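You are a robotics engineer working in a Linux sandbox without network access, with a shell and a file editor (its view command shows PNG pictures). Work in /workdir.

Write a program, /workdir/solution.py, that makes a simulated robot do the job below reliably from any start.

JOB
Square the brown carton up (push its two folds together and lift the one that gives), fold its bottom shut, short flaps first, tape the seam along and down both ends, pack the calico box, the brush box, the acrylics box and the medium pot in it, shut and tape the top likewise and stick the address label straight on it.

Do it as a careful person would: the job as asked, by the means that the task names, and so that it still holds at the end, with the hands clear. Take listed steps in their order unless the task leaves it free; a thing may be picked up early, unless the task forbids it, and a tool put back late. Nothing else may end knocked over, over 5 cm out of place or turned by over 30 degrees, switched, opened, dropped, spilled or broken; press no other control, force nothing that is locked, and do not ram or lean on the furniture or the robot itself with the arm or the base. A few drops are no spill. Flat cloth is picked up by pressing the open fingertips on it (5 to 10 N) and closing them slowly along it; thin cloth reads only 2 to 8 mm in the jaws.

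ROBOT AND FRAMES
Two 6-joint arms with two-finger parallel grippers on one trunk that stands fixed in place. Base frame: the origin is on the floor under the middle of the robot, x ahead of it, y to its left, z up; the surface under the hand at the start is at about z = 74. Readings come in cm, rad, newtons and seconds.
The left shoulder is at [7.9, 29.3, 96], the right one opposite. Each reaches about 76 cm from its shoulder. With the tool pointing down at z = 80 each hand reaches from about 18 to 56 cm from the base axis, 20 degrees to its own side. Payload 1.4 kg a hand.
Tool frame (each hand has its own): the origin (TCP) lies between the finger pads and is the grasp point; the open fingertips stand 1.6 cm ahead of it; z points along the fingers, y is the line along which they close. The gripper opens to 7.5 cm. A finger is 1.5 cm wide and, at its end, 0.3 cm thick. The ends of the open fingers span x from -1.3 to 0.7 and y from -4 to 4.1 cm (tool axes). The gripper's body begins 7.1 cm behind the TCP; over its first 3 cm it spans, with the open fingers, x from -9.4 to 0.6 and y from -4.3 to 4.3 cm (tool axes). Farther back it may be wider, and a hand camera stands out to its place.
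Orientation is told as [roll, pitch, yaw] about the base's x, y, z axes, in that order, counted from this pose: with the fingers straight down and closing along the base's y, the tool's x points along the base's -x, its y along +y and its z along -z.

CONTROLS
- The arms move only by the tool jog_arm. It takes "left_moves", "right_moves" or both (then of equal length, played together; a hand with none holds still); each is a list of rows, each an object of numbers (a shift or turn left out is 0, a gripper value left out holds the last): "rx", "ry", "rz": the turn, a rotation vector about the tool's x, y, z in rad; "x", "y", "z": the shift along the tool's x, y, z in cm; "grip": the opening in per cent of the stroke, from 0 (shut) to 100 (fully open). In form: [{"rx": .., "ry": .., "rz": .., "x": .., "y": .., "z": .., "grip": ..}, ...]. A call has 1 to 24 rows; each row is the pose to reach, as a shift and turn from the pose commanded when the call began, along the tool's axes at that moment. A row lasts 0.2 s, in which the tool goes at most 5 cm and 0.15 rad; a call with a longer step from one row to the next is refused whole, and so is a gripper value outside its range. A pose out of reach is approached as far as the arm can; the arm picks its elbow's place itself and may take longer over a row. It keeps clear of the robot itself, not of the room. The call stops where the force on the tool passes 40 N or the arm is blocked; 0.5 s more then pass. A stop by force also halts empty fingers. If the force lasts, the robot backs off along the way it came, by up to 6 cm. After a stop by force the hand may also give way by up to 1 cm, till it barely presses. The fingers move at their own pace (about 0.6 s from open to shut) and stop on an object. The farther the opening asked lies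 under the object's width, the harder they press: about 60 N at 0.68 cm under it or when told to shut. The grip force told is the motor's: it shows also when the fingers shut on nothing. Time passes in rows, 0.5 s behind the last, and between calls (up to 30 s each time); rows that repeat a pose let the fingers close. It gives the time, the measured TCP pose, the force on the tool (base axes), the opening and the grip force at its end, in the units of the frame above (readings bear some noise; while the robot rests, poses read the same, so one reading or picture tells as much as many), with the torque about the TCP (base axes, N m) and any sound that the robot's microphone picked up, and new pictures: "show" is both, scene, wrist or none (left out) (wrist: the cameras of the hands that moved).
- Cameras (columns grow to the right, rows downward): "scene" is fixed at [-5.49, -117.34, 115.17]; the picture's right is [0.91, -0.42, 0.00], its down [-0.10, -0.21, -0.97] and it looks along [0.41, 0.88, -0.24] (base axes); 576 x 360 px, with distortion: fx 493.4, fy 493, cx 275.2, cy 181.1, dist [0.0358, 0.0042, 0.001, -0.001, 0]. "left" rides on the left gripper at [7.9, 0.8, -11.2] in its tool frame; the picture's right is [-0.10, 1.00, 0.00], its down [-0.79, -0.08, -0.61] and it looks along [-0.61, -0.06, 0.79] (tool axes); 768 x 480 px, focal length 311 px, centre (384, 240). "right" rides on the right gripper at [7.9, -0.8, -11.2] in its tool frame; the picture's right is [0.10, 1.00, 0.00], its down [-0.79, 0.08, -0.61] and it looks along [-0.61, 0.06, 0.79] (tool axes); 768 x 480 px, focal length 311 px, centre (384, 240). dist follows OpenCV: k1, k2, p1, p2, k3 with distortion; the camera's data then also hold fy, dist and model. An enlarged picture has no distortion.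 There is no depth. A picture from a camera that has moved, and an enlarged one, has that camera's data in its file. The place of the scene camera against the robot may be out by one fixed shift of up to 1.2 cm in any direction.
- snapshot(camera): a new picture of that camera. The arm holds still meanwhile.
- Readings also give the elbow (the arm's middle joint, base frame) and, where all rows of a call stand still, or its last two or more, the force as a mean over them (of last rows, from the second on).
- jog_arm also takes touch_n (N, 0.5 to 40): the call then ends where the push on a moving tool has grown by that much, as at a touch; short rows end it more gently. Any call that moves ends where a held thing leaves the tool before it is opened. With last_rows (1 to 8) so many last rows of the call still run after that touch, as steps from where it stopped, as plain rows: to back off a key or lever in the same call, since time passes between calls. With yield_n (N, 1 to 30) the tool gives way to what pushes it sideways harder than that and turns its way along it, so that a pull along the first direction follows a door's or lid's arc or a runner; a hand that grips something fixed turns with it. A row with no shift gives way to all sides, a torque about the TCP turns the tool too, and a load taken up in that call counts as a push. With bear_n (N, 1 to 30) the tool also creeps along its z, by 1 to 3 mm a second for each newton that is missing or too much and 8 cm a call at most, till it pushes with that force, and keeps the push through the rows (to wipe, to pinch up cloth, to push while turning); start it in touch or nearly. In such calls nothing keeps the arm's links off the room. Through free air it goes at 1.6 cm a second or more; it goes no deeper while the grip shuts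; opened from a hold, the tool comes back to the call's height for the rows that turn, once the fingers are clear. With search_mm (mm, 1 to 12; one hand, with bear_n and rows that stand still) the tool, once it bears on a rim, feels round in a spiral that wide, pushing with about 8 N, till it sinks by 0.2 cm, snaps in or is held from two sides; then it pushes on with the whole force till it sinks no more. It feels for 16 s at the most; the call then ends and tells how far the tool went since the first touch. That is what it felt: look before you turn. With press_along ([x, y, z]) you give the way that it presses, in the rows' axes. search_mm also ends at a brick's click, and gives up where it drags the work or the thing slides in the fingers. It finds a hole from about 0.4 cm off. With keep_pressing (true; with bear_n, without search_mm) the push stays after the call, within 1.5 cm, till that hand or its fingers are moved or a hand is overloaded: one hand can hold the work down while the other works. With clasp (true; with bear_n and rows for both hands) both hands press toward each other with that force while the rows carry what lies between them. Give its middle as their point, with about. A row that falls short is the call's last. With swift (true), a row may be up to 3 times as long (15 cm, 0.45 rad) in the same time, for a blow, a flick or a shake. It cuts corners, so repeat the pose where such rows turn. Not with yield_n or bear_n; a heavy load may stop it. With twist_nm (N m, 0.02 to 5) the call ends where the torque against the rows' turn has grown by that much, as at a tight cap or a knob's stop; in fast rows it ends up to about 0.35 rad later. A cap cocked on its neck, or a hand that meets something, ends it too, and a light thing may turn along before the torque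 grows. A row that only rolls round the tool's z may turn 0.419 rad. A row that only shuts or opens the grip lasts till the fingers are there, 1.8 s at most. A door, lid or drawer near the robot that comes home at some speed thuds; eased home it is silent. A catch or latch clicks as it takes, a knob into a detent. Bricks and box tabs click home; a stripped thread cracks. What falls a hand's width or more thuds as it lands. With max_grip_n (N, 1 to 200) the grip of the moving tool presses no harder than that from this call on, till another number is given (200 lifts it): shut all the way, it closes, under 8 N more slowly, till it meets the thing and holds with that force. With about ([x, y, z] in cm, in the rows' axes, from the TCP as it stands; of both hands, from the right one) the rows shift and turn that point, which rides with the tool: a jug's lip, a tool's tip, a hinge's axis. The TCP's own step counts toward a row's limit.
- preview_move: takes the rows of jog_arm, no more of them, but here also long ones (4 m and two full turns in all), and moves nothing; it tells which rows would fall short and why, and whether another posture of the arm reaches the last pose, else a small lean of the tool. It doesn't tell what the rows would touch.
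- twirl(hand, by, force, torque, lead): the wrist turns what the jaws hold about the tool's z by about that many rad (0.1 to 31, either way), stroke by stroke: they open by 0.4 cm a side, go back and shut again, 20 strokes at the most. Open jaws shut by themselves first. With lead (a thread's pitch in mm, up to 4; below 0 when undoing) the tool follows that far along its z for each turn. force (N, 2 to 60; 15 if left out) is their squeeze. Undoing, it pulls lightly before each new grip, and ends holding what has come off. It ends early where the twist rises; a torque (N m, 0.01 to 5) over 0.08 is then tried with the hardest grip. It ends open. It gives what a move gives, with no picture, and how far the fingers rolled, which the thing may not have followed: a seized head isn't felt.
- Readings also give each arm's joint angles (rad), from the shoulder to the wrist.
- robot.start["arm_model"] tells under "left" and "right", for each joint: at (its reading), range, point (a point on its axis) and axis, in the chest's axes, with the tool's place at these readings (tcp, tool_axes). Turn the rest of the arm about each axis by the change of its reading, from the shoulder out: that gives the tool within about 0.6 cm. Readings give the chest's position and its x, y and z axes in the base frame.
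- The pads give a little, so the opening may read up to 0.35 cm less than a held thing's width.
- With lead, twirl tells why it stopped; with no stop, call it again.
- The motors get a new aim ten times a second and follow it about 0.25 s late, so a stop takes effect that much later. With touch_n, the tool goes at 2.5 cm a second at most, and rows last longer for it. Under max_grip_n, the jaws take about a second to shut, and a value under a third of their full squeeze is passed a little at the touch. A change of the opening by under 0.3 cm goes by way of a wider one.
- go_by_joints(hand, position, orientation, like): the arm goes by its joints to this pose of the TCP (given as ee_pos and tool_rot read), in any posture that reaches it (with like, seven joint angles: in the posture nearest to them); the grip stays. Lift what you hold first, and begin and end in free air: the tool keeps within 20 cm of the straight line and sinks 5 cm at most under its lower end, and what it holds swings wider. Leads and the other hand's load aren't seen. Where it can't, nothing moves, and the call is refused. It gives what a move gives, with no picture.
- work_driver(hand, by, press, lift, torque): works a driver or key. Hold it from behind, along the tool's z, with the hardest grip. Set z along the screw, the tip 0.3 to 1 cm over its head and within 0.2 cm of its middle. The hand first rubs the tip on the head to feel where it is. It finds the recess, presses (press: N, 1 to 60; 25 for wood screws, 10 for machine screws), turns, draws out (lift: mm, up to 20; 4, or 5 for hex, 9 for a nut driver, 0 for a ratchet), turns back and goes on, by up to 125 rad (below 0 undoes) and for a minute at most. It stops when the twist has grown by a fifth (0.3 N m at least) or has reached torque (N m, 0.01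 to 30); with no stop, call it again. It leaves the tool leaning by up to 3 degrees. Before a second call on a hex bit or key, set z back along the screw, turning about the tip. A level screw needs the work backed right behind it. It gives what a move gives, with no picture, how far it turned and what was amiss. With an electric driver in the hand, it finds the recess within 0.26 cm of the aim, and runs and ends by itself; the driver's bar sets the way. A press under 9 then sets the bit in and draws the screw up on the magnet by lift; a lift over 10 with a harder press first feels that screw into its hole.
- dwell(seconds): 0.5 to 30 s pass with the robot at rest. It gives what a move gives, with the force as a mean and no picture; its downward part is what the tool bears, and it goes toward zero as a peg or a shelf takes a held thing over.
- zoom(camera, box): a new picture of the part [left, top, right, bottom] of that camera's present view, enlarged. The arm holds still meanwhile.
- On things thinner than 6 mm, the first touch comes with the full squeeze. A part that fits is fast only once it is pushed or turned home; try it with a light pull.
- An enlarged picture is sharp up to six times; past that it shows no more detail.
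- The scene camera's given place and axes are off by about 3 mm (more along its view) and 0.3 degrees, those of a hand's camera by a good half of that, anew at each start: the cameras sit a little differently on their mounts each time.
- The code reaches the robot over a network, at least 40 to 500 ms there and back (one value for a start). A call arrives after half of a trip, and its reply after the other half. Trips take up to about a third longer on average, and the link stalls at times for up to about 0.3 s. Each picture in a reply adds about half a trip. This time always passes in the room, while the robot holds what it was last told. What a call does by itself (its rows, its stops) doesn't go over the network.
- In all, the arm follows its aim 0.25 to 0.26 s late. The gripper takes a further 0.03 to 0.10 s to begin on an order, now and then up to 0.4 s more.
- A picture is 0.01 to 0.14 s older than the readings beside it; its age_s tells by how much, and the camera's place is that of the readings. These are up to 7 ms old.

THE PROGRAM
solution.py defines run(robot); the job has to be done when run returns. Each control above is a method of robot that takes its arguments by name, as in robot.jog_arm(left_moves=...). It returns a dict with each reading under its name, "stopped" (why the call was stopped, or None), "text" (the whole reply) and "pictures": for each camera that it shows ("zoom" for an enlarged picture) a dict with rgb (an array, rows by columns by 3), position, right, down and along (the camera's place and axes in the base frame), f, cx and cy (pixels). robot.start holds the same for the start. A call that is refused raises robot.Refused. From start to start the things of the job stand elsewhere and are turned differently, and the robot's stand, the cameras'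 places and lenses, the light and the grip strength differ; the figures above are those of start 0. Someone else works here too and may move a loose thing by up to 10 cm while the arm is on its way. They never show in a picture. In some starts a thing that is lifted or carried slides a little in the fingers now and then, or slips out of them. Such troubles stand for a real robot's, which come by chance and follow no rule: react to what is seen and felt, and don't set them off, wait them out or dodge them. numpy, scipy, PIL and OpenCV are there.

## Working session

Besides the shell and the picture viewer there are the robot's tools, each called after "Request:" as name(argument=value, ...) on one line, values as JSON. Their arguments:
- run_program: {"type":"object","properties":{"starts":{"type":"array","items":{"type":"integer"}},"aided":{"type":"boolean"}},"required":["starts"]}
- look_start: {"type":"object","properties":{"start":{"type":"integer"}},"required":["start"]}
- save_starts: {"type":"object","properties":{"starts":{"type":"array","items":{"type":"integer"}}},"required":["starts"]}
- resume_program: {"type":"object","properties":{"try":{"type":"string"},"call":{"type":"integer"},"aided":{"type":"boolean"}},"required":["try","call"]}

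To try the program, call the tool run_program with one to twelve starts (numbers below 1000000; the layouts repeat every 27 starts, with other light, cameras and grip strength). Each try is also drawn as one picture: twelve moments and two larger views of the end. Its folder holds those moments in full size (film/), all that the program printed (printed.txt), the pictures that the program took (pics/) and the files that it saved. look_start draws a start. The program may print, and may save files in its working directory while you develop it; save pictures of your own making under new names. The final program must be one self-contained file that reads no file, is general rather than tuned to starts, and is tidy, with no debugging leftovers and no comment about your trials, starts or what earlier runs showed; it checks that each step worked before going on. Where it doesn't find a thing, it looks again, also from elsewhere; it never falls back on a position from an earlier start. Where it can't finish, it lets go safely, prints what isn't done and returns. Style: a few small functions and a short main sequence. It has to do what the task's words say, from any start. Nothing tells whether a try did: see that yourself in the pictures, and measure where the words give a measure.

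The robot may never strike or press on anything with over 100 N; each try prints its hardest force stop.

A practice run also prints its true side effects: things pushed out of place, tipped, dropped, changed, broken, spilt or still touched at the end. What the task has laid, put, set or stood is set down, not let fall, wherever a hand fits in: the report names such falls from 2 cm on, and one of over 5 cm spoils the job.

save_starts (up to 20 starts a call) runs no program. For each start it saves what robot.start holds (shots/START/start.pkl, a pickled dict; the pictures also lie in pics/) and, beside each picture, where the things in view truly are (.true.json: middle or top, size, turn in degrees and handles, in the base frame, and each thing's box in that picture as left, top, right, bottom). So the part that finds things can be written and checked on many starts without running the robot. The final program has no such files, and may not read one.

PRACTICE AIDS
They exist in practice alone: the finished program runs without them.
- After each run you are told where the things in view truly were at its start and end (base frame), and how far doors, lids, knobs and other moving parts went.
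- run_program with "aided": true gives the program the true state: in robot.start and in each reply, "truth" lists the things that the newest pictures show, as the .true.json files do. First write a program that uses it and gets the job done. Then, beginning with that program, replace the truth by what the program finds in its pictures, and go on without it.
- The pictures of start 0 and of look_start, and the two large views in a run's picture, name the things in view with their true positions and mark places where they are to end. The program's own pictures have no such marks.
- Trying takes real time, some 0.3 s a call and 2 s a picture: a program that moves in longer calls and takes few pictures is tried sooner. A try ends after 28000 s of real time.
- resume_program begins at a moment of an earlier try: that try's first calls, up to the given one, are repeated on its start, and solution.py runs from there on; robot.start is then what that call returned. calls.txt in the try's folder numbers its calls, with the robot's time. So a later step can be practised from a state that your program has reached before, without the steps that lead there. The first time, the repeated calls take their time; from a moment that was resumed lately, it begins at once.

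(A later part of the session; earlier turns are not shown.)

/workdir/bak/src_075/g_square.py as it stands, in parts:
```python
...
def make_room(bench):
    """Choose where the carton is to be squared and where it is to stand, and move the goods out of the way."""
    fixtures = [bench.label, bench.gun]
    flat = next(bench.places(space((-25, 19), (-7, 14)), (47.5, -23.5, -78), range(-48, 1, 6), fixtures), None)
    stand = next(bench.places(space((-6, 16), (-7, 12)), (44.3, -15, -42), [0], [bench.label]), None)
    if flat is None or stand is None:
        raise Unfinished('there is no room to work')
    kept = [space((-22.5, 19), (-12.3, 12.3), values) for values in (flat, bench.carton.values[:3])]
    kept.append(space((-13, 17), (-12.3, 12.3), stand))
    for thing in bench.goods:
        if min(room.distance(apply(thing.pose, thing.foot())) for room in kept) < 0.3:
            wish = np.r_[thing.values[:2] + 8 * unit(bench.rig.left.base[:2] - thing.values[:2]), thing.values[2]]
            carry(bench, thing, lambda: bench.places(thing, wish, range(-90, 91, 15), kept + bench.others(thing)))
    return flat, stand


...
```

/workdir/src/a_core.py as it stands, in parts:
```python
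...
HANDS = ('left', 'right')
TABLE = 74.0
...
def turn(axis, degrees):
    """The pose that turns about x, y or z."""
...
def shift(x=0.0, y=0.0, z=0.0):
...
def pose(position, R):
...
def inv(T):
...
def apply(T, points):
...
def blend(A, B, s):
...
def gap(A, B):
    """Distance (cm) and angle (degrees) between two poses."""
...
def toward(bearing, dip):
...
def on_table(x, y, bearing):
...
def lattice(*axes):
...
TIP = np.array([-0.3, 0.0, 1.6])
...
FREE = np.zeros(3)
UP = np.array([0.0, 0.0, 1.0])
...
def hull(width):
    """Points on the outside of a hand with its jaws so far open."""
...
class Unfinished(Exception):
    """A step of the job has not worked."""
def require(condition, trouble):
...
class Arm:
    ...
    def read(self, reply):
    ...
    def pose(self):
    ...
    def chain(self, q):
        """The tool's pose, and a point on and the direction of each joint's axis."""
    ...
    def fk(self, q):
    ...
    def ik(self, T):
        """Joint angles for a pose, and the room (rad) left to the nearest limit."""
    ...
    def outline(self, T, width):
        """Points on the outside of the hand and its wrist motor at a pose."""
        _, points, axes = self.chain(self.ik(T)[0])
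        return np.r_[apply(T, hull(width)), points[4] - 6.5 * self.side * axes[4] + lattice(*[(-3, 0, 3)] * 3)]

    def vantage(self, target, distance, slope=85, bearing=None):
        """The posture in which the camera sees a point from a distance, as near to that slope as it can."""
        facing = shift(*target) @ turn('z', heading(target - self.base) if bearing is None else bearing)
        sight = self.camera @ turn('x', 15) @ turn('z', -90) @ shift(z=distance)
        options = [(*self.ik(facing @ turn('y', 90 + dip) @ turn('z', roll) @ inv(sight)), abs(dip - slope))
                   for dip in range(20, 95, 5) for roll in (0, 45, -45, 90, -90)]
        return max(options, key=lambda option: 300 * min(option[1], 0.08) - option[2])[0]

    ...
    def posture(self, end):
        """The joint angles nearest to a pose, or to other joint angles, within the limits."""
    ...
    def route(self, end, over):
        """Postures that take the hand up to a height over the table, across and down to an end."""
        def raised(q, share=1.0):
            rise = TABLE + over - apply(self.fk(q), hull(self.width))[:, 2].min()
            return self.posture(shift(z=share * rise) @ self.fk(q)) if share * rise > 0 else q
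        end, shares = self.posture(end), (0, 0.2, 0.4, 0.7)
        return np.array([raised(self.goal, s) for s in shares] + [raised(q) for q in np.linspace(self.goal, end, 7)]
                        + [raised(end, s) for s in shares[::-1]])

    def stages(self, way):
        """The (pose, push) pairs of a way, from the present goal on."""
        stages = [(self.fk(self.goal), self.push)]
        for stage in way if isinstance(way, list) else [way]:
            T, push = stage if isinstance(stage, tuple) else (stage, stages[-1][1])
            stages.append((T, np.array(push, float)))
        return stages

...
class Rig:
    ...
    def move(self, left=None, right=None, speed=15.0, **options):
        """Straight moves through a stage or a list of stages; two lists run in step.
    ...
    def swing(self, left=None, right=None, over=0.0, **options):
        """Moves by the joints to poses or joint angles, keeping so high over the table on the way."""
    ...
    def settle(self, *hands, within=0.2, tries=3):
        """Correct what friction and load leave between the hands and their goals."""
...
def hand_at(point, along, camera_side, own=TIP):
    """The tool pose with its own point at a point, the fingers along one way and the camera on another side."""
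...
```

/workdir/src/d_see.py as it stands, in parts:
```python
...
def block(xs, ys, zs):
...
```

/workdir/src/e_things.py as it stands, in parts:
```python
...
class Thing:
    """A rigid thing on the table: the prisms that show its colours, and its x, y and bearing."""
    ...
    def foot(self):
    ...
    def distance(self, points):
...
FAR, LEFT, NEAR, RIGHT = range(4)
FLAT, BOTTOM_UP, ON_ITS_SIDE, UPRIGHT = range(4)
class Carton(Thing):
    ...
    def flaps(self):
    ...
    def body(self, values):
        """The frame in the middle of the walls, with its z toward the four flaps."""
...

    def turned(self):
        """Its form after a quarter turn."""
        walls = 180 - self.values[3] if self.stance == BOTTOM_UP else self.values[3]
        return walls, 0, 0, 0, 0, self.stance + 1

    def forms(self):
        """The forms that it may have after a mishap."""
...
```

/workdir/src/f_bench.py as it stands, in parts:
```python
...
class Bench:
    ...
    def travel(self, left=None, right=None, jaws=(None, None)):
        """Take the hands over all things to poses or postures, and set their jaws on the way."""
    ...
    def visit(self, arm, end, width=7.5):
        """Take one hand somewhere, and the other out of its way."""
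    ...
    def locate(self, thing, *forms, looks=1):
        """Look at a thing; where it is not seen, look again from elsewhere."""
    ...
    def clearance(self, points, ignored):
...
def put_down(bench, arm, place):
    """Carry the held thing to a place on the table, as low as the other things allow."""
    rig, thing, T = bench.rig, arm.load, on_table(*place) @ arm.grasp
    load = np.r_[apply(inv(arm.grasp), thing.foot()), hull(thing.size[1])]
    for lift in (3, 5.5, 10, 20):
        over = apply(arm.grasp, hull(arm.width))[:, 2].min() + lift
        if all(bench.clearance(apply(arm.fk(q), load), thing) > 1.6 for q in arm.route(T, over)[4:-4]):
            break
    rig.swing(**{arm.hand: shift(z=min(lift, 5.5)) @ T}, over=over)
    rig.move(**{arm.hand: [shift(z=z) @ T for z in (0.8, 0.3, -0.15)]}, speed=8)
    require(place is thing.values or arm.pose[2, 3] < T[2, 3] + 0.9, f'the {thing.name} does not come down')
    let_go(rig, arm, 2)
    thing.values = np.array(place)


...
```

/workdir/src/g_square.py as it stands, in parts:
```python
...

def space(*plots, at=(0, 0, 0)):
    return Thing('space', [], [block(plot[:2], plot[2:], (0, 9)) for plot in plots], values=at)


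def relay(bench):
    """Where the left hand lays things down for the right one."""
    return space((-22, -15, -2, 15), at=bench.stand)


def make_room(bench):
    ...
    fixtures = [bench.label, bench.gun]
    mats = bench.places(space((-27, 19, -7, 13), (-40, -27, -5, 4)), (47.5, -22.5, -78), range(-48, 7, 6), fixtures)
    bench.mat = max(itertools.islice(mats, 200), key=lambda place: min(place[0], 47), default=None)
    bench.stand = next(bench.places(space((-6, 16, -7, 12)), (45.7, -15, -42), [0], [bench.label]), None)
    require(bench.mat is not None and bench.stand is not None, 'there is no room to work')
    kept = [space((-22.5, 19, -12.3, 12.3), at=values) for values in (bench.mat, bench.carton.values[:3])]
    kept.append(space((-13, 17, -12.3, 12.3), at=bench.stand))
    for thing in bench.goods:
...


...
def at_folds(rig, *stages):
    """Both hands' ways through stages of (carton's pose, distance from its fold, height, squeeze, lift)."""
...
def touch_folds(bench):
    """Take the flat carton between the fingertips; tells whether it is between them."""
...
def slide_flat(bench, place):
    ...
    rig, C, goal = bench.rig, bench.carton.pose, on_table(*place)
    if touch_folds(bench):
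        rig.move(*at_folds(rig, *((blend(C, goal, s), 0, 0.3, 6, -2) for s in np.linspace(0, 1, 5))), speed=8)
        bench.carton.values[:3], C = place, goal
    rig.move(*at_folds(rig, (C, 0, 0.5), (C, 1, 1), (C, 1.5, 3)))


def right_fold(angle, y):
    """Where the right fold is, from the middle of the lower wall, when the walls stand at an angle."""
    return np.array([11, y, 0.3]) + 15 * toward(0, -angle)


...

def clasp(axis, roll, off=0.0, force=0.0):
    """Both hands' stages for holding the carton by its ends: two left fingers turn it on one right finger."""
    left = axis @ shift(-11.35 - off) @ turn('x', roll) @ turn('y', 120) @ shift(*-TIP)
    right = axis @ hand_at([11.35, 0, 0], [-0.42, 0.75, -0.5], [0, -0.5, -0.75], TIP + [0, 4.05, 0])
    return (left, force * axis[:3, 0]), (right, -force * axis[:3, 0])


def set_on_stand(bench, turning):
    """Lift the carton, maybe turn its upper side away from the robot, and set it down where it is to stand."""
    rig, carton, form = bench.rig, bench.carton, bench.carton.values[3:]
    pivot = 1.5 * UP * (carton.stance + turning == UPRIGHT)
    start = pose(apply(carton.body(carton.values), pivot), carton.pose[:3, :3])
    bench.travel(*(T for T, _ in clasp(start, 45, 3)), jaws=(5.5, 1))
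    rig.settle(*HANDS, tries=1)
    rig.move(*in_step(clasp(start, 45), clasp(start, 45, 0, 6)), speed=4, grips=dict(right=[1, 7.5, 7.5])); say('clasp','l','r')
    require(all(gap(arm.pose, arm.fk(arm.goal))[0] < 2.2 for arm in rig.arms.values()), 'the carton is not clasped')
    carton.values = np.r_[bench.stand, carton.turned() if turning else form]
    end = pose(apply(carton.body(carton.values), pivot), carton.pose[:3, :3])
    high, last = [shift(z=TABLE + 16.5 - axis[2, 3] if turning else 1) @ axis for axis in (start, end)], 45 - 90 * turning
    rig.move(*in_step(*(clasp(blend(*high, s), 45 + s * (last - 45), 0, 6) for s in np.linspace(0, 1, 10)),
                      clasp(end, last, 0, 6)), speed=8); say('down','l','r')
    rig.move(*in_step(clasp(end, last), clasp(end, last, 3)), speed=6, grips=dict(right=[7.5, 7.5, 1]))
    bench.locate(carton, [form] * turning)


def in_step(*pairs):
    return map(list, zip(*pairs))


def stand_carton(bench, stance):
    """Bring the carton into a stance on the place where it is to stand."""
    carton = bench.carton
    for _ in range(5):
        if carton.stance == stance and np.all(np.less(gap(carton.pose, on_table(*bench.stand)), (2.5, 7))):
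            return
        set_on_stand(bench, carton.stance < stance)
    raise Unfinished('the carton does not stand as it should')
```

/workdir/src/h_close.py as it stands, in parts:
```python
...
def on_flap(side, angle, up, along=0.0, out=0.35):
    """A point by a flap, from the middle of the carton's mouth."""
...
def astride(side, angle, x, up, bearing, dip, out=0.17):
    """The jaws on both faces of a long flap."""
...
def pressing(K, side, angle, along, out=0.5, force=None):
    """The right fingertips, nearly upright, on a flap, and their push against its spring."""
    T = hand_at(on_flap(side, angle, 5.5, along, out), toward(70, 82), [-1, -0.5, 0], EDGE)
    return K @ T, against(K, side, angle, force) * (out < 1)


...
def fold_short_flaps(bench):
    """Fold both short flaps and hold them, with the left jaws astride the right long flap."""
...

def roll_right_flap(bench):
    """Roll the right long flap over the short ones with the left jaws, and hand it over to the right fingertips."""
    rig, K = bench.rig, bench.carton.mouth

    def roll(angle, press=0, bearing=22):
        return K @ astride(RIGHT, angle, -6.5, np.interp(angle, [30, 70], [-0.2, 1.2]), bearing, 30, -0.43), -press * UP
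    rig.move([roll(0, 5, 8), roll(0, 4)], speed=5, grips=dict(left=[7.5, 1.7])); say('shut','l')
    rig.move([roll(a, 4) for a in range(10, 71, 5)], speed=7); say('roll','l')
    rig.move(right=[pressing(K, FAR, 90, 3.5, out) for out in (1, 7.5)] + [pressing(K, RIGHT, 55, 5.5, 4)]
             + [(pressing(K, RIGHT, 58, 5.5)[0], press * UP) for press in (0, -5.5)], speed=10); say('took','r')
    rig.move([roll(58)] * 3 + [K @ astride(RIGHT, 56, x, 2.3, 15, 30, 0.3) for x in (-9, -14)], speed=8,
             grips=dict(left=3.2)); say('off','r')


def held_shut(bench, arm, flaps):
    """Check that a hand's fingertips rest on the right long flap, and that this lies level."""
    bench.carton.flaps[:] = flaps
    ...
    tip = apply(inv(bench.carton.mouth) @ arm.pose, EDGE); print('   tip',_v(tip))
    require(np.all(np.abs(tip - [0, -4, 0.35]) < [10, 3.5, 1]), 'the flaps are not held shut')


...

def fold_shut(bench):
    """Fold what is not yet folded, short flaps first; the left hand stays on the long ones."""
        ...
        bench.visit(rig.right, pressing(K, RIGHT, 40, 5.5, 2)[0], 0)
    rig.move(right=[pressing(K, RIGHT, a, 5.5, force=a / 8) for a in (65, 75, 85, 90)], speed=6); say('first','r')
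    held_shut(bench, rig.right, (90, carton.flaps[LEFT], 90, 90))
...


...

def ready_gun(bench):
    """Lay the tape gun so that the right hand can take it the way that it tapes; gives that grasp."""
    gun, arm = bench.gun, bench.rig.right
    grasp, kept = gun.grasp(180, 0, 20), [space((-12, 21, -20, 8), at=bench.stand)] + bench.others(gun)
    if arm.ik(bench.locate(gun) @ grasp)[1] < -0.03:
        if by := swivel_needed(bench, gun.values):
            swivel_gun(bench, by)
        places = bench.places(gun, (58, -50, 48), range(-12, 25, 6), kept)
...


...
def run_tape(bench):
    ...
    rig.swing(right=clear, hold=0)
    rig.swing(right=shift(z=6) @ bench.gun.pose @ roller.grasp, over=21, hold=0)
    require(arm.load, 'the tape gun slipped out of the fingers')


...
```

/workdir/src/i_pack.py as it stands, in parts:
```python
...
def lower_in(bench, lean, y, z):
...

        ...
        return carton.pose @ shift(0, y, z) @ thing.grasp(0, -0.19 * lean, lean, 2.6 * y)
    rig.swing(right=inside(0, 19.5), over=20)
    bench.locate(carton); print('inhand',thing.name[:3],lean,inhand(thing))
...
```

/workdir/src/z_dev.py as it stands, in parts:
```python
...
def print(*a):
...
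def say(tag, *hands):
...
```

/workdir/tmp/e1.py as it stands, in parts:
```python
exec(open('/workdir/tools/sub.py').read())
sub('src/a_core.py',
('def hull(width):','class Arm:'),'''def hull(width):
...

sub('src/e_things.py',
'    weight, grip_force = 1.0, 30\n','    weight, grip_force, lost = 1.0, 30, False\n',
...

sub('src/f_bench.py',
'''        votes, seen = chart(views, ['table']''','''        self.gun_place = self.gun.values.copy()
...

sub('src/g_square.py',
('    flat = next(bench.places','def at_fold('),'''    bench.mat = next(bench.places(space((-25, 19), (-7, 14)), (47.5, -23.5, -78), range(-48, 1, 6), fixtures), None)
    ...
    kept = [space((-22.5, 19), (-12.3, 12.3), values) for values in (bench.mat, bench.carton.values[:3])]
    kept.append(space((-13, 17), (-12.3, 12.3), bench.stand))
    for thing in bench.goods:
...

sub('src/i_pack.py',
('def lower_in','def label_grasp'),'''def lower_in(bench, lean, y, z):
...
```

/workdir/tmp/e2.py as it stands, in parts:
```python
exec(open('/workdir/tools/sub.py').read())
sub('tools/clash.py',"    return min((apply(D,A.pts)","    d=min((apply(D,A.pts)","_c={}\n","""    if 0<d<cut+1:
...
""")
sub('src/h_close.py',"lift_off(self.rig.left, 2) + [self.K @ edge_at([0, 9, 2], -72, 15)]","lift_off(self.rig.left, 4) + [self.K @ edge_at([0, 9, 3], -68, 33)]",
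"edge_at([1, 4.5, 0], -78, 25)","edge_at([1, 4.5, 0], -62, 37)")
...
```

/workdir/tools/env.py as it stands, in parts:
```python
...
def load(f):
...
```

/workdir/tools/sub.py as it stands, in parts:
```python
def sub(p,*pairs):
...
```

```bash
cd /workdir && ./show 3 500 '*mishap*' | grep -v -E "heard|find (calico|brush)" | cut -c1-170
```

```text
08:19:29
## runs/082_start1
== checkpoint cal at call 21, 32 s, real 39
== checkpoint room at call 37, 79 s, real 68
[39] find carton  s0.95 53.7,-23.1,-77.9,3.1  err -.1,.2,-.2,1.1 
[45] find carton  s0.95 49.9,-24.4,-74.9,2.7  err .0,.1,.1,.7 
[49] 45 l d-.4,-.3,.1 F6,1,-13 r d-.4,.1,.9 F-9,0,-6 | C-2.9,.3 y1 W50
[53] find carton  s0.92 49.8,-23.1,-74.4,36.4  err .1,-.4,-.1,1.2 
[58] over l d-.1,.2,.3 F-0,-0,-9 r d.8,.2,.2 F-1,-0,0 | C-11.8,1.1 y-3 W135
[65] find carton  s0.92 48.6,-17.1,-78.1,90.3  err -.3,-.5,-.8,-.1 
== checkpoint square at call 65, 179 s, real 141
[69] clasp l d-.9,2.4,1.7 F8,-3,-2 r d.0,-.1,-.2 F-6,0,-1 | C-.6,.3 y1 W90
Mishap: the carton is not clasped.
   at [69] close_carton>stand_carton>set_on_stand
[78] find carton  s0.93 48.5,-17.1,-77.0,89.8  err -.2,-.4,.4,.3 
[81] clasp l d-.6,1.9,1.3 F9,-1,-3 r d.3,-.1,.1 F-6,0,-1 | C-.3,.2 y0 
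Mishap: the carton is not clasped.
   at [81] close_carton>stand_carton>set_on_stand
[90] find carton  s0.95 48.4,-17.1,-76.3,89.5  err -.2,-.3,-.1,-.1 
[93] clasp l d-.9,2.1,1.1 F11,-1,-3 r d-.2,-.1,-.1 F-6,-1,0 | C-.7,.2 y-1 
Mishap: the carton is not clasped.
   at [93] close_carton>stand_carton>set_on_stand
EXC Abort() experiment:1856 > steps:1854 > persevere:1654 > note_mishap:1784
end 94 calls 266 s real 209 cpu 51
## runs/082_start10
== checkpoint cal at call 21, 40 s, real 43
== checkpoint room at call 51, 123 s, real 93
[53] find carton  s0.94 50.6,-29.7,-78.2,0.8  err -.7,-.2,.1,-1.2 
[60] find carton  s0.95 48.7,-22.4,-74.7,1.5  err -.2,.3,.1,-.5 
[64] 45 l d-.5,-.6,0 F7,1,-13 r d-1.2,-.1,.8 F-8,1,-7 | C-3.3,.2 y-0 W51
[68] find carton  s0.94 48.5,-21.2,-74.9,31.7   
[73] over l d-.1,-.3,.2 F0,1,-10 r d1.0,.2,.2 F-2,1,-1 | C-11.6,1.0 y-2 W135
[80] find carton  s0.92 47.2,-14.9,-76.9,91.1   
== checkpoint square at call 80, 232 s, real 171
[84] clasp l d-.4,1.0,.5 F9,2,-2 r d-.1,.3,.1 F-6,-0,0 | C-.4,.5 y-1 W92
[86] down l d-.3,.2,-.5 F8,-1,0 r d.1,.2,.1 F-6,-0,1 | C-.1,-.2 y-1 W93 F -0 0 0 ?
[90] find carton  s0.86 45.8,-14.8,-42.7,93.1 0,0,2,0 err .3,.3,.2,.1 93 F -0 0 0 0
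== checkpoint stand1 at call 90, 268 s, real 194
[92] find tape g  s0.87 70.3,-61.0,31.1  err -.6,-.1,.1 
[96] find tape g  s0.87 68.3,-57.8,-8.0  err -1.1,-.2,-1.0 
[99] find tape g  s0.87 67.4,-57.9,-8.1  err -2.0,-.3,-1.1 
[111] find tape g  s0.84 57.4,-48.6,41.7  err -.7,.2,-1.3 
[114] short l d.1,.2,0 F1,0,-6 r d2.1,-.1,-.4 F-3,0,-3 | C-.4,-.3 y-1 W89 F 58 0 96 -0
[115] far l d.2,.0,-.1 F0,0,-6 r d.2,-.5,-.5 F1,1,-5 | C-.9,-.3 y-0 W92 F 98 0 95 -0
[116] shut l d.3,-1.6,-.2 F-2,2,-2 | C-1.5,-1.4 y12 W87 F 98 0 98 -4
[117] roll l d0,-.3,.3 F1,0,-5 | C-.6,1.2 y-1 W92 F 102 0 101 59
[118] took r d.1,-.2,-1.2 F0,-1,-1 | C-.6,1.2 y-1 W92 F 89 0 102 60
[119] off r d.1,-.4,-1.7 F0,-0,1 | C-1.8,3.4 y4 W89 F 83 0 86 32
[120] first r d.5,.4,-1.0 F-0,-1,-7 | C-1.4,5.3 y12 W89 F 83 0 86 31
[123] find carton  s0.91 48.6,-10.8,-30.4,89.9 83,-1,87,93 err .3,-.9,.5,1.0 89 F 83 0 86 31
   tip 5.0,-7.7,-.5
Mishap: the flaps are not held shut.
   at [123] close_carton>fold_shut>held_shut
[130] find carton  s0.80 48.4,-9.9,-30.2,88.6 84,1,88,34 err -.2,-.4,.6,-.3 89 F 83 0 86 31
[134] clasp l d.0,.5,.3 F7,0,-1 r d.9,.1,.8 F-7,-0,-1 | C.4,.3 y-2 W89 F 82 ? 86 30
[135] down l d.1,-.4,.2 F8,1,-0 r d.6,0,.1 F-6,0,-0 | C.3,-.3 y-1 W89 F 82 ? 86 29
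[139] find carton  s0.92 46.1,-15.2,-42.9,89.0 83,0,88,30 err .4,.3,.1,.1 89 F 82 0 86 29
== checkpoint stand1 at call 139, 422 s, real 298
[141] find tape g  s0.83 57.5,-48.8,42.4  err -.6,0,-.6 
[143] first r d-.2,.6,-.6 F0,-1,-9 | C-.1,-.5 y0 W88 F 90 0 90 90
[145] find carton  s0.87 45.9,-16.3,-42.5,89.6 91,-1,91,93 err .2,-.8,.2,1.2 88 F 90 0 90 90
   tip 4.7,-.5,-.2
Mishap: the flaps are not held shut.
   at [145] close_carton>fold_shut>held_shut
[153] find carton  s0.85 46.0,-15.6,-40.7,88.3 88,1,90,51 err .0,-.1,.7,-.1 88 F 86 0 88 51
== checkpoint stand1 at call 153, 463 s, real 332
[156] find tape g  s0.83 57.4,-48.6,42.4  err -.7,.2,-.6 
[158] first r d.0,.5,-.6 F0,-1,-9 | C.1,1.2 y2 
[160] find carton  s0.83 46.7,-15.3,-38.5,89.2 91,0,91,95 err -.1,-.5,.1,1.2 88 F 90 0 90 90
   tip 5.1,-2.4,-.1
[163] pinch 0.28 l d-.2,.2,-.2 F1,-0,-0 | C-.2,.3 y0 
[164] 75 l d-.4,.7,-.1 F2,-0,0 r d.0,.2,-.6 F-0,-0,-9 | C-.2,.1 y0 W87 F 90 75 90 90
[168] 90 l d0,.4,.4 F0,-1,-8 r d0,.2,-.7 F-0,-0,-9 | C-.2,.1 y0 W87 F 90 89 90 90
[171] find carton  s0.72 46.5,-15.3,-37.7,86.5 92,91,93,91 err -.1,-.2,.4,-.9 87 F 90 89 90 90
   tip .9,-1.8,.4
== checkpoint fold1 at call 171, 529 s, real 382
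[173] find tape g  s0.86 57.8,-48.8,41.9   
[175] find tape g  s0.83 57.7,-49.1,41.9  err -.4,-.3,-1.1 
[180] find tape g  s0.79 57.7,-49.1,42.7  err -.3,-.3,.7 
[184] 14.5,-5.0,8.0 r d-.5,-.3,-1.2 F-0,-1,4 | C0,.1 y-0 
[185] 12.6,-5.0,5.0 r d.5,-.2,-.8 F-1,-1,3 | C0,.1 y-0 
[186] 12.7,-5.0,5.0,-5.0,0.0 r d.4,-.1,-.7 F-6,-1,3 | C0,.1 y-0 
[187] 12.7,-4.6,5.0,-5.0,0.0 r d.3,-.2,-.5 F-5,-1,3 | C0,.1 y-0 
[188] 13.0,-0.8,5.0,-5.0,0.0 r d.0,-1.0,-.7 F-5,1,2 | C0,.1 y-0 
[189] 13.0,-0.4,5.0,-5.0,0.0 r d0,-1.1,-.8 F-5,1,1 | C0,.1 y-0 
[190] 13.0,2.4,2.0 r d-.1,-.2,-.3 F-0,-0,1 | C0,.1 y-0 
[191] 9.6,2.3,.0,.0,.0 r d-.5,.0,-.7 F0,-1,1 | C0,.1 y-0 
[192] 9.9,2.7,.0,.0,.0 r d-.9,-.1,-.3 F0,-0,0 | C0,.1 y-0 
[193] 10.3,2.6,0.0,0.0,0.0 r d-.5,-.4,-.7 F-0,0,0 | C0,.1 y-0 
[194] 9.7,1.0,.0 r d-.2,.1,-.3 F0,-0,1 | C0,.1 y-0 
[195] 9.5,.7,.0,-.3,-7.0 r d-.2,.3,-.1 F-0,-1,-6 | C0,.1 y-0 W87 F 90 90 90 90
[196] 5.7,0.7,10.0,-0.5,-7.0 r d.8,.1,-.1 F-1,-1,-5 | C0,.1 y-0 
[197] 5.2,0.7,10.0,-0.5,-7.0 r d1.6,.0,.0 F-1,-1,-5 | C0,.1 y-0 
[198] 4.5,0.7,10.0,-0.5,-7.0 r d1.2,0,.0 F-1,-0,-5 | C0,.1 y-0 
[200] -2.0,0.7,25.0,-0.8,-7.5 r d.6,-.1,.2 F-1,-0,-6 | C-.1,.2 y-0 
[201] -2.4,0.7,25.0,-0.8,-7.5 r d.9,-.1,.2 F-2,-1,-5 | C-.1,.2 y-0 
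[202] -2.7,0.7,25.0,-0.8,-7.5 r d.8,-.2,.3 F-1,-0,-7 | C-.1,.2 y-0 
[203] -7.5,1.0,38.0,-0.8,-7.5 r d.2,-.2,.2 F0,1,-8 | C-.1,.2 y-0 
[204] -9.6,1.2,42.0,-0.8,-7.5 r d.3,-.4,.0 F-0,0,-7 | C-.1,.2 y-0 
[205] -13.5,0.4,47.0 r d-.2,-.3,-.9 F-1,-1,2 | C-.1,.2 y-0 
[206] brace l d-.1,-.9,-.1 F-1,1,-10 | C-.1,.2 y-0 
[207] -13.5,-1.4,47.0,0.0,0.0 r d-.1,-.4,-.7 F0,1,0 | C-.1,.2 y-0 
[208] -13.5,-1.0,47.0,0.0,0.0 r d0,-.4,-.8 F0,0,-0 | C-.1,.2 y-0 
[209] -12.3,-1.4,47.0 r d-1.0,.6,-.1 F0,-0,0 | C-.1,.2 y-0 
[210] -13.3,-1.4,47.0,6.0,0.0 r d.2,-.4,-.7 F3,-2,2 | C-.1,.2 y-0 
[211] -13.3,-1.0,47.0,6.0,0.0 r d.3,-.4,-.6 F3,-3,2 | C-.1,.2 y-0 
[212] -12.9,-5.6,47.0,6.0,0.0 r d1.1,-.7,-.1 F2,-3,2 | C1.0,0 y3 
[214] -15.3,-5.0,28.0 r d-.6,-.5,-.6 F1,2,-2 | C1.0,.0 y3 
[218] 24.0,4.0,10.0 r d0,-.5,-.3 F1,2,2 | t90  W87 F 90 90 ? 90
[226] find carton  s0.80 47.4,-16.2,-36.1,86.5 94,93,95,90  87 F 90 90 90 90
tape 49,50,51,52,53,53,54,54,54,56,57,61,16,13,14,58,58,45
== checkpoint bottom at call 232, 684 s, real 545
[236] clasp l d-.4,.0,.3 F9,1,-1 r d.2,.0,-.3 F-7,-1,1 | C-.1,.2 y1 W87 F 90 90 90 90
[238] down l d-.3,-.5,0 F7,0,-1 r d.2,-.4,.1 F-6,1,-0 | C-.1,.1 y1 t179  W87
[242] find carton  s0.94 46.0,-14.6,-41.8,92.0   
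[246] clasp l d.2,.5,.4 F5,-0,1 r d.6,.1,.2 F-6,-0,0 | C.5,-.3 y-0 t180  
[248] down l d-.5,.2,-.6 F8,-1,-1 r d-.1,.1,-.2 F-5,-0,1 | C-.2,.2 y-1 t89  W87 F -0 ? 0 ?
[252] find carton  s0.91 45.8,-14.4,-44.1,92.8 2,2,2,1  87 F -0 1 0 1
== checkpoint over at call 252, 749 s, real 593
style cal 180.0,0.0,0.0,0.0 [ 32.4  15.1 -11.1]
[281] find carton  s0.81 45.6,-15.7,-44.9,93.5 2,2,2,3 err -.1,-.9,-1.4,6.1 87 F -0 1 0 1
inhand cal 0 .8,-.1,-.4 tilt 1
[284] in r d.1,-.1,.2 F-0,-0,-0 | C-.5,.2 y2 W87 F -0 ? ? -0
[287] out | C-.4,-.4 y2 W87 F -0 -1 0 -0
style bru 180.0,0.0,10.0,-12.0 [37.4 21.6 -2.2]
[302] find carton  s0.82 40.5,-21.1,-20.1,92.6 -0,-1,2,-1 err .1,-.9,-1.1,5.2 87 F -0 1 0 -0
inhand bru 10 -.2,.1,1.2 tilt 13
[305] in r d-.3,-.1,.4 F0,0,-1 | C-.2,.7 y-0 W87 F ? ? 0 -0
[308] out | C.2,.1 y-3 W87 F -0 1 0 -0
   [310] !! left hand out of reach: row 12 (row 12: meet the other arm; short by 0.6 cm and 0.035 rad)
   [313] !! left hand out of reach: row 3 (row 3: meet the other arm; short by 0.9 cm and 0.052 rad)
   [316] !! left hand out of reach: row 2 (row 2: meet the other arm; short by 1.2 cm and 0.087 rad)
   [319] !! left hand out of reach: row 2 (row 2: meet the other arm; short by 1.4 cm and 0.07 rad) / the right upper arm leant on something, up to 7 N
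   [322] !! left hand out of reach: row 1 (row 1: meet the other arm; short by 1.5 cm and 0.052 rad) / the right upper arm leant on something, up to 6 N
   [325] !! left hand out of reach: row 2 (row 2: meet the other arm; short by 1.9 cm and 0.07 rad) / the right upper arm leant on something, up to 8 N
Mishap: out of reach, approached as far as the arm can: row 2 (row 2: the arm would meet the other arm; short by 1.9 cm and 0.07 rad).
   at [327] pack_goods>stand_carton>set_on_stand>travel>swing
EXC Abort() experiment:1856 > steps:1854 > persevere:1654 > note_mishap:1784
end 328 calls 922 s real 720 cpu 65
```

```bash
cd /workdir && cat > tools/tr.py <<'E'
# python3 tools/tr.py rundir 'name' first last : changes of a thing's true place
import pickle,sys
last=None
for n,k,r in pickle.load(open(f'/workdir/runs/{sys.argv[1]}/log.pkl','rb')):
    for t in r.get('truth',[]):
        if t['name']==sys.argv[2] and int(sys.argv[3])<=n<=int(sys.argv[4]):
            c=(t['centre'],t.get('yaw'),t.get('tilt'),t.get('now'))
            if c!=last: print(n,*[x for x in c if x is not None],end=' | ')
            last=c
print()
E
python3 tools/tr.py 082_start10 'brown carton' 286 303; python3 tools/tr.py 082_start10 'brush box' 286 303;  python3 tools/log.py 082_start10 lr 288 301; cat tools/at.py; python3 tools/at.py 082_start1 runs/082_start1/ck_square.pkl 69
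```

```text
286 [50.1, -9.8, 79.0] -43.0 90 | 299 [46.1, -11.6, 79.0] -30.0 90 | 300 [42.6, -12.8, 79.0] -19.0 90 | 
286 [37.4, 21.6, 75.0] -2.0 0 | 298 [37.6, 21.9, 75.1] -3.0 5 | 299 [44.6, -1.8, 94.4] -122.0 24 | 300 [44.5, -14.3, 94.4] 134.0 13 | 303 [38.7, -20.6, 93.4] 161.0 8 | 
289 l q 0.26 -0.12 1.98 1.09 1.60 0.12 tip [30.  24.  20.9] w 7.49 F [ 2.4 -0.4  1. ]
289 r q -0.45 -0.37 1.86 1.22 1.55 0.07 tip [ 27.1 -39.9  29.9] w 4.97 F [1.2 0.  1.2]
291 l q -0.07 -0.35 1.90 1.15 1.60 0.07 tip [30.7 31.9 28.1] w 7.49 F [-0.1  0.1 -1.1]
291 r q 0.74 0.67 1.05 1.14 1.60 -1.42 tip [46.5  1.  20.8] w 6.05 F [-2.8 -1.5 -2.3]
292 l q -0.31 -0.52 1.85 1.17 1.60 0.02 tip [28.5 37.2 33.1] w 7.49 F [ 0.2 -0.4 -1.8]
292 r q 1.11 1.00 0.93 0.96 1.62 -1.93 tip [35.6 20.   8.9] w 7.35 F [0.6 1.5 0.8]
294 l q -0.31 -0.52 1.85 1.17 1.60 0.02 tip [28.5 37.2 33.1] w 7.49 F [ 0.4 -0.6 -0.8]
294 r q 1.09 1.16 0.82 0.92 1.63 -1.89 tip [37.6 20.7  4.3] w 4.58 F [-2.3 -3.3 -0.5]
295 l q -0.31 -0.52 1.85 1.17 1.60 0.02 tip [28.5 37.2 33.2] w 7.49 F [ 0.6 -0.6 -0.3]
295 r q 1.11 1.16 0.81 0.93 1.63 -1.89 tip [36.6 21.3  4.6] w 4.58 F [-2.1 -4.   0.2]
296 l q -0.31 -0.52 1.85 1.17 1.60 0.02 tip [28.5 37.2 33.2] w 7.49 F [ 0.6  0.3 -0.9]
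296 r q 1.10 1.16 0.80 0.95 1.63 -1.89 tip [37.1 20.7  4.5] w 4.58 F [-1.9 -4.5  0.4]
297 l q -0.31 -0.52 1.85 1.17 1.60 0.02 tip [28.5 37.3 33.2] w 7.49 F [ 0.3 -0.5 -0.7]
297 r q 1.09 1.28 0.71 0.91 1.63 -1.89 tip [38.1 21.6  0.8] w 4.58 F [-2.9 -4.6  1.6]
298 l q -0.31 -0.52 1.85 1.17 1.60 0.02 tip [28.5 37.3 33.2] w 7.49 F [-0.1 -0.3 -0.4]
298 r q 1.09 1.30 0.68 0.90 1.63 -1.89 tip [38.4 22.1  1. ] w 3.01 F [-2.2 -2.4  0.5]
299 l q -0.31 -0.52 1.84 1.17 1.60 0.02 tip [28.5 37.3 33.3] w 7.49 F [-1.  -0.7 -0.6]
299 r q 0.61 0.90 0.61 1.46 1.49 -0.29 tip [45.  -2.1 20. ] w 2.97 F [3.6 2.6 1.9]
300 l q -0.31 -0.52 1.84 1.17 1.60 0.02 tip [28.5 37.3 33.4] w 7.49 F [ 0.7 -0.1 -1. ]
300 r q 0.21 0.69 1.02 1.47 1.38 1.09 tip [ 44.6 -14.3  20. ] w 2.97 F [3.3 0.9 0. ]
301 l q 0.88 0.18 1.20 1.25 1.61 0.16 tip [30.9  1.2 33.7] w 7.49 F [-0.9  1.3 -2.6]
301 r q 0.21 0.69 1.02 1.47 1.38 1.10 tip [ 44.6 -14.3  20. ] w 2.97 F [4.2 0.9 1.1]
# python3 tools/at.py rundir ck call... : clearances at logged calls
exec(open('/workdir/tools/env.py').read())
for f in('ck','body','clash'): exec(open(f'/workdir/tools/{f}.py').read())
d=sys.argv[1]; b,S,ck=bench_of(sys.argv[2]); L={n:r for n,k,r in pickle.load(open(d+'/log.pkl','rb'))}
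E={}
for th in b.things:
    for i,s in enumerate(th.shape(th.values) if th.name=='carton' else [apply(th.pose,np.r_[s,s*[1,1,0]]) for s in th.bulk()]): E[th.name[:5]+str(i)]=(Cvx(s),np.eye(4))
for n in map(int,sys.argv[3:]):
    r=L[n]; B={}
    for h,a in b.rig.arms.items():
        a.read(r); q=a.motors+a.offset; B[h]=arm_bodies(a,q,a.width); T=a.fk(q)
        own=nearest({k:v for k,v in B[h].items() if k in('cam','stalk','body','finA','finB','tipA','tipB')},{k:v for k,v in B[h].items() if k in('upper','fore','elbow')})
        f=lambda t:f'{t[0]:.1f} {t[1]}-{t[2]}'
        print(n,h,'q',q,'p',T[:3,3],'z',T[:3,2],'x',T[:3,0],'| env',f(nearest(B[h],E)),'trunk',f(nearest(B[h],TRUNK,('upper',))),'own',f(own))
    print('   LR',f(nearest(B['left'],B['right'])))Traceback (most recent call last):
  File "/workdir/tools/at.py", line 4, in <module>
    d=sys.argv[1]; b,S,ck=bench_of(sys.argv[2]); L={n:r for n,k,r in pickle.load(open(d+'/log.pkl','rb'))}
                                                                                 ~~~~^^^^^^^^^^^^^^^^^^^
FileNotFoundError: [Errno 2] No such file or directory: '082_start1/log.pkl'
```

```bash
cd /workdir && python3 tools/at.py runs/082_start1 runs/082_start1/ck_square.pkl 67 69; python3 tools/log.py 082_start1 l 66 69; ls runs/082_start1/v | grep mish; python3 tools/mont.py tmp/a.png 2 700 runs/082_start1/v/070_mishap_s.jpg runs/082_start10/v/124_mishap_s.jpg
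```

```text
67 left q [ 0.64  0.69  2.27 -1.04  1.26 -1.03] p [45.22 -1.94 83.47] z [ 0.54 -0.78 -0.33] x [ 0.54  0.62 -0.57] | env -0.4 cam-addre0 trunk 4.8 tipB-trunk own 6.6 body-fore
67 right q [-0.29  0.7   1.9  -0.2   0.75 -0.41] p [ 51.79 -32.65  81.15] z [ 0.65  0.57 -0.5 ] x [-0.54 -0.12 -0.83] | env 3.1 tipA-carto0 trunk 6.0 fore-beam own 8.4 body-fore
   LR 20.4 finA-finA
69 left q [ 0.66  0.74  2.15 -0.99  1.35 -0.97] p [47.39 -3.66 83.93] z [ 0.6  -0.74 -0.31] x [ 0.49  0.64 -0.6 ] | env -0.1 tipB-carto6 trunk 5.5 tipA-beam own 7.0 body-fore
69 right q [-0.28  0.69  1.91 -0.2   0.74 -0.37] p [ 51.56 -31.99  81.26] z [ 0.64  0.58 -0.5 ] x [-0.55 -0.09 -0.83] | env -0.2 tipA-carto0 trunk 5.8 fore-beam own 8.4 body-fore
   LR 14.4 finB-finA
66 l q 0.62 0.59 2.28 -0.83 1.21 -0.97 tip [44.8 -3.   9.6] w 5.5 F [-0.6  0.2  0.6]
67 l q 0.63 0.68 2.27 -0.99 1.23 -1.00 tip [45.9 -3.4  9.1] w 5.5 F [-4.5  2.4  5.8]
68 l q 0.62 0.69 2.25 -0.98 1.24 -0.97 tip [46.4 -3.2  9.2] w 5.5 F [-8.1  1.2 13. ]
69 l q 0.65 0.73 2.15 -0.94 1.32 -0.93 tip [48.2 -5.   9.6] w 5.5 F [-2.6  9.7  6.4]
070_mishap_s.jpg
070_mishap_s.pkl
082_mishap_s.jpg
082_mishap_s.pkl
094_mishap_s.jpg
094_mishap_s.pkl
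```

View /workdir/tmp/a.png

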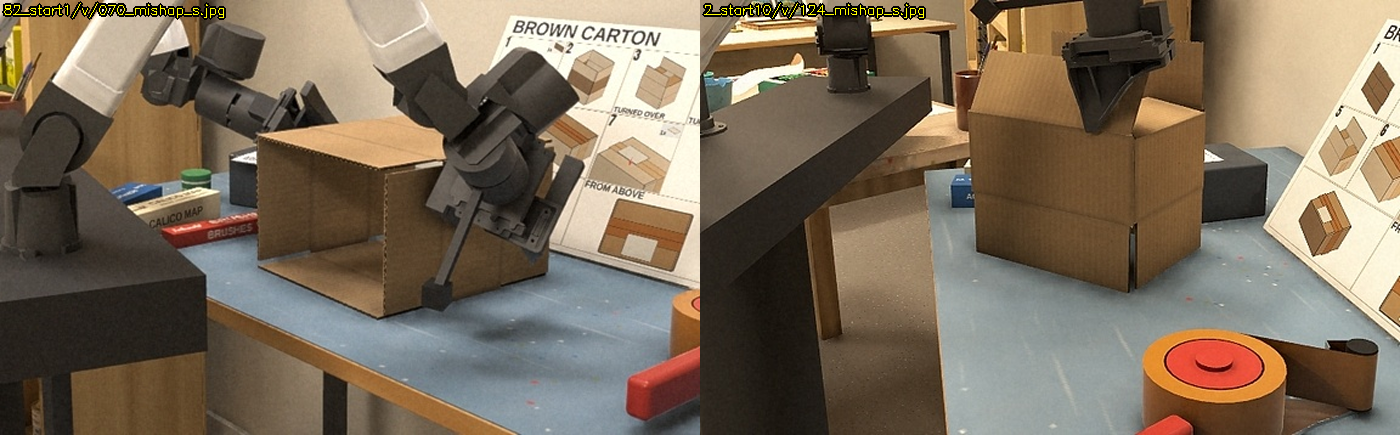

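```bash
cd /workdir && python3 - <<'E'
exec(open('tools/sub.py').read())
sub('src/a_core.py',
('''        """Points on the outside of the hand and its wrist motor''','    def vantage'),
'''        """Points on the outside of the hand, its wrist motor and the forearm at a pose."""
        _, points, axes = self.chain(self.ik(T)[0])
        spine = np.r_[[points[4] - 6.5 * self.side * axes[4]], np.linspace(points[2], points[3], 5)]
        return np.r_[apply(T, hull(width)), np.concatenate(spine[:, None] + lattice(*[(-3, 3)] * 3))]

    def extent(self):
        """Points on the outside of the hand and of its load, in the tool's frame."""
        return np.r_[hull(self.width), apply(inv(self.grasp), self.load.foot())] if self.load else hull(self.width)

''',
('''        """Postures that take the hand up''','    def stages'),
'''        """Postures that take the hand and its load up to a height over the table, across and down to an end."""
        def raised(q, share=1.0):
            T, rise = self.fk(q), 0
            for _ in range(2):
                rise += max(TABLE + over - apply(self.fk(self.posture(shift(z=rise) @ T)), extent)[:, 2].min(), 0)
            return self.posture(shift(z=share * rise) @ T) if share * rise > 0 else q
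        end, shares, extent = self.posture(end), (0, 0.2, 0.4, 0.7), self.extent()
        return np.array([raised(self.goal, s) for s in shares] + [raised(q) for q in np.linspace(self.goal, end, 7)]
                        + [raised(end, s) for s in shares[::-1]])

''')
sub('src/f_bench.py',("    load = np.r_[apply(inv(arm.grasp)","    rig.move(**{arm.hand: [shift(z=z) @ T"),
"""    for lift in (3, 5.5, 10, 20):
        if all(bench.clearance(apply(arm.fk(q), arm.extent()), thing) > 1.6 for q in arm.route(T, lift)[4:-4]):
            break
    rig.swing(**{arm.hand: shift(z=3) @ T}, over=lift)
""")
sub('src/i_pack.py',"over=20)","over=19.5)")
sub('src/g_square.py',
"""def space(*plots, at=(0, 0, 0)):
    return Thing('space', [], [block(plot[:2], plot[2:], (0, 9)) for plot in plots], values=at)""","""def space(xs, ys, at=(0, 0, 0)):
    return Thing('space', [], [block(xs, ys, (0, 9))], values=at)""",
"space((-27, 19, -7, 13), (-40, -27, -5, 4))","space((-27, 19), (-7, 13))","space((-6, 16, -7, 12))","space((-6, 16), (-7, 12))",
"space((-22.5, 19, -12.3, 12.3), at=values)","space((-22.5, 19), (-12.3, 12.3), values)","space((-13, 17, -12.3, 12.3), at=bench.stand)","space((-13, 17), (-12.3, 12.3), bench.stand)",
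"space((-22, -15, -2, 15), at=bench.stand)","space((-22, -15), (-2, 15), bench.stand)",
("    if touch_folds(bench):\n        rig.move(*at_folds(rig, *((blend","def right_fold"),
"""    if touch_folds(bench):
        beyond = 1.6 / np.dot(gap(C, goal), [1, 0.2])   # the soft arms trail
        rig.move(*at_folds(rig, *((blend(C, goal, s), 0, 0.3, 6, -2) for s in np.linspace(0, 1 + beyond, 5))), speed=8)
        bench.carton.values[:3], C = place, goal
    rig.move(*at_folds(rig, (C, 0, 0.5), (C, 1, 1), (C, 1.5, 3)))


""",
("def clasp(axis","def in_step"),
'''def clasp(axis, roll, off=0.0, force=0.0):
    """Both hands' stages for holding the carton by its ends: two left fingers can roll it on one right finger."""
    left = hand_at(FREE, toward(0, 48), [0, 1, 0]) if np.isnan(roll) else turn('x', roll) @ hand_at(FREE, toward(0, 30), -UP)
    right = hand_at(FREE, [-0.42, 0.75, -0.5], [0, -0.5, -0.75], TIP + [0, 4.05, 0])
    return (axis @ shift(-11.35 - off) @ left, force * axis[:3, 0]), (axis @ shift(11.35) @ right, -force * axis[:3, 0])


def set_on_stand(bench, turning):
    """Lift the carton, maybe turn its upper side away from the robot, and set it down where it is to stand."""
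    rig, carton, form = bench.rig, bench.carton, bench.carton.values[3:]
    pivot, roll = 1.5 * (carton.stance + turning == UPRIGHT or not turning), 45 if turning else np.nan
    start = carton.axle(pivot)
    bench.travel(*(T for T, _ in clasp(start, roll, 3)), jaws=(5.5 * turning, 1))
    rig.settle(*HANDS, tries=1)
    rig.move(*in_step(clasp(start, roll), clasp(start, roll, 0, 6)), speed=4, grips=dict(right=[1, 7.5, 7.5])); say('clasp','l','r')
    require(all(gap(arm.pose, arm.fk(arm.goal))[0] < 2.2 for arm in rig.arms.values()), 'the carton is not clasped')
    carton.values = np.r_[bench.stand, carton.turned() if turning else form]
    end = carton.axle(pivot)
    high = [shift(z=TABLE + 16.5 - axis[2, 3] if turning else 0.7) @ axis for axis in (start, end)]
    rig.move(*in_step(*(clasp(blend(*high, s), roll * (1 - 2 * s), 0, 6) for s in np.linspace(0, 1, 10)),
                      clasp(end, -roll, 0, 6)), speed=8); say('down','l','r')
    rig.move(*in_step(clasp(end, -roll), clasp(end, -roll, 3)), speed=6, grips=dict(right=[7.5, 7.5, 1]))
    bench.locate(carton, [form] * turning)


''',
("        if carton.stance == stance and np.all","    raise Unfinished('the carton does not stand"),
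"""        placed = np.all(np.less(gap(carton.pose, on_table(*bench.stand)), (2.5, 7)))
        if placed and carton.stance == stance:
            return
        roomy = bench.label.distance(apply(clasp(carton.axle(0), 45, 3)[0][0], hull(5.5))) > 2
        set_on_stand(bench, bool(carton.stance < stance and (placed or roomy)))
""")
sub('src/e_things.py',"    def turned(self):",'''    def axle(self, height):
        """A level frame along its length, so high over the middle of its walls."""
        return pose(apply(self.body(self.values), height * UP) if self.stance % 2 or height < 0 else self.body(self.values)[:3, 3], self.pose[:3, :3])

    def turned(self):''')
sub('src/h_close.py',
("def roll_right_flap","def held_shut"),
'''def roll_right_flap(bench):
    """Roll the right long flap over with the left jaws; let go, it leans over the short ones and keeps them down."""
    rig, K = bench.rig, bench.carton.mouth

    def roll(angle, press=0):
        up, bearing, out = (np.interp(angle, [30, 70], ends) for ends in ([-0.2, 1.2], [8, 22], [-0.15, -0.45]))
        return K @ astride(RIGHT, angle, -6.5, up, bearing, 30, out), -press * UP
    rig.move([roll(0, 5), roll(0, 4)], speed=4, grips=dict(left=[7.5, 1.7]), hold=2); say('shut','l')
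    rig.move([roll(a, 4) for a in range(10, 76, 5)], speed=7, hold=6); say('roll','l')
    rig.move([roll(70)] + [K @ astride(RIGHT, 40, x, 3.5, 5, 25) for x in (-7.5, -14)], speed=8,
             grips=dict(left=[1.7, 2, 3.2, 3.2])); say('off','l','r')
    rig.move(right=[pressing(K, FAR, 90, 3.5, out) for out in (1, 8)], speed=10); say('free')
    bench.carton.flaps[:] = 85, 0, 85, 33


''',
"[0, -4, 0.35]) < [10, 3.5, 1]","[0, -3.2, 0.35]) < [10, 3.7, 1]",
"on_flap(side, angle, 5.5, along, out)","on_flap(side, angle, 5.5 - side / 5, along, out)",
('def fold_shut(bench):',"    rig.move(right=[pressing(K, RIGHT, a, 5.5, force"),
'''def fold_long_flaps(bench):
    """Fold both long flaps shut; the left hand stays on them."""
    rig, carton, K = bench.rig, bench.carton, bench.carton.mouth
    require(carton.flaps[[FAR, NEAR]].min() > 65, 'the short flaps do not stay down')
    bench.visit(rig.right, pressing(K, RIGHT, 38, 5.5, 2.2)[0], 0)
''',
"""    ready_gun(bench)
    fold_shut(bench);""","""    ready_gun(bench)
    if bench.carton.flaps[[FAR, NEAR]].min() < 65:
        fold_short_flaps(bench)
        roll_right_flap(bench)
        bench.locate(bench.carton, bench.carton.forms()[1:2])
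        stand_carton(bench, stance)
    fold_long_flaps(bench);""","over=21, hold=0","over=19.5, hold=0")
E
grep -n "axle" src/*.py | cut -c1-140
```

```text
src/e_things.py:122:    def axle(self, height):
src/g_square.py:141:    start = carton.axle(pivot)
src/g_square.py:147:    end = carton.axle(pivot)
src/g_square.py:166:        roomy = bench.label.distance(apply(clasp(carton.axle(0), 45, 3)[0][0], hull(5.5))) > 2
```

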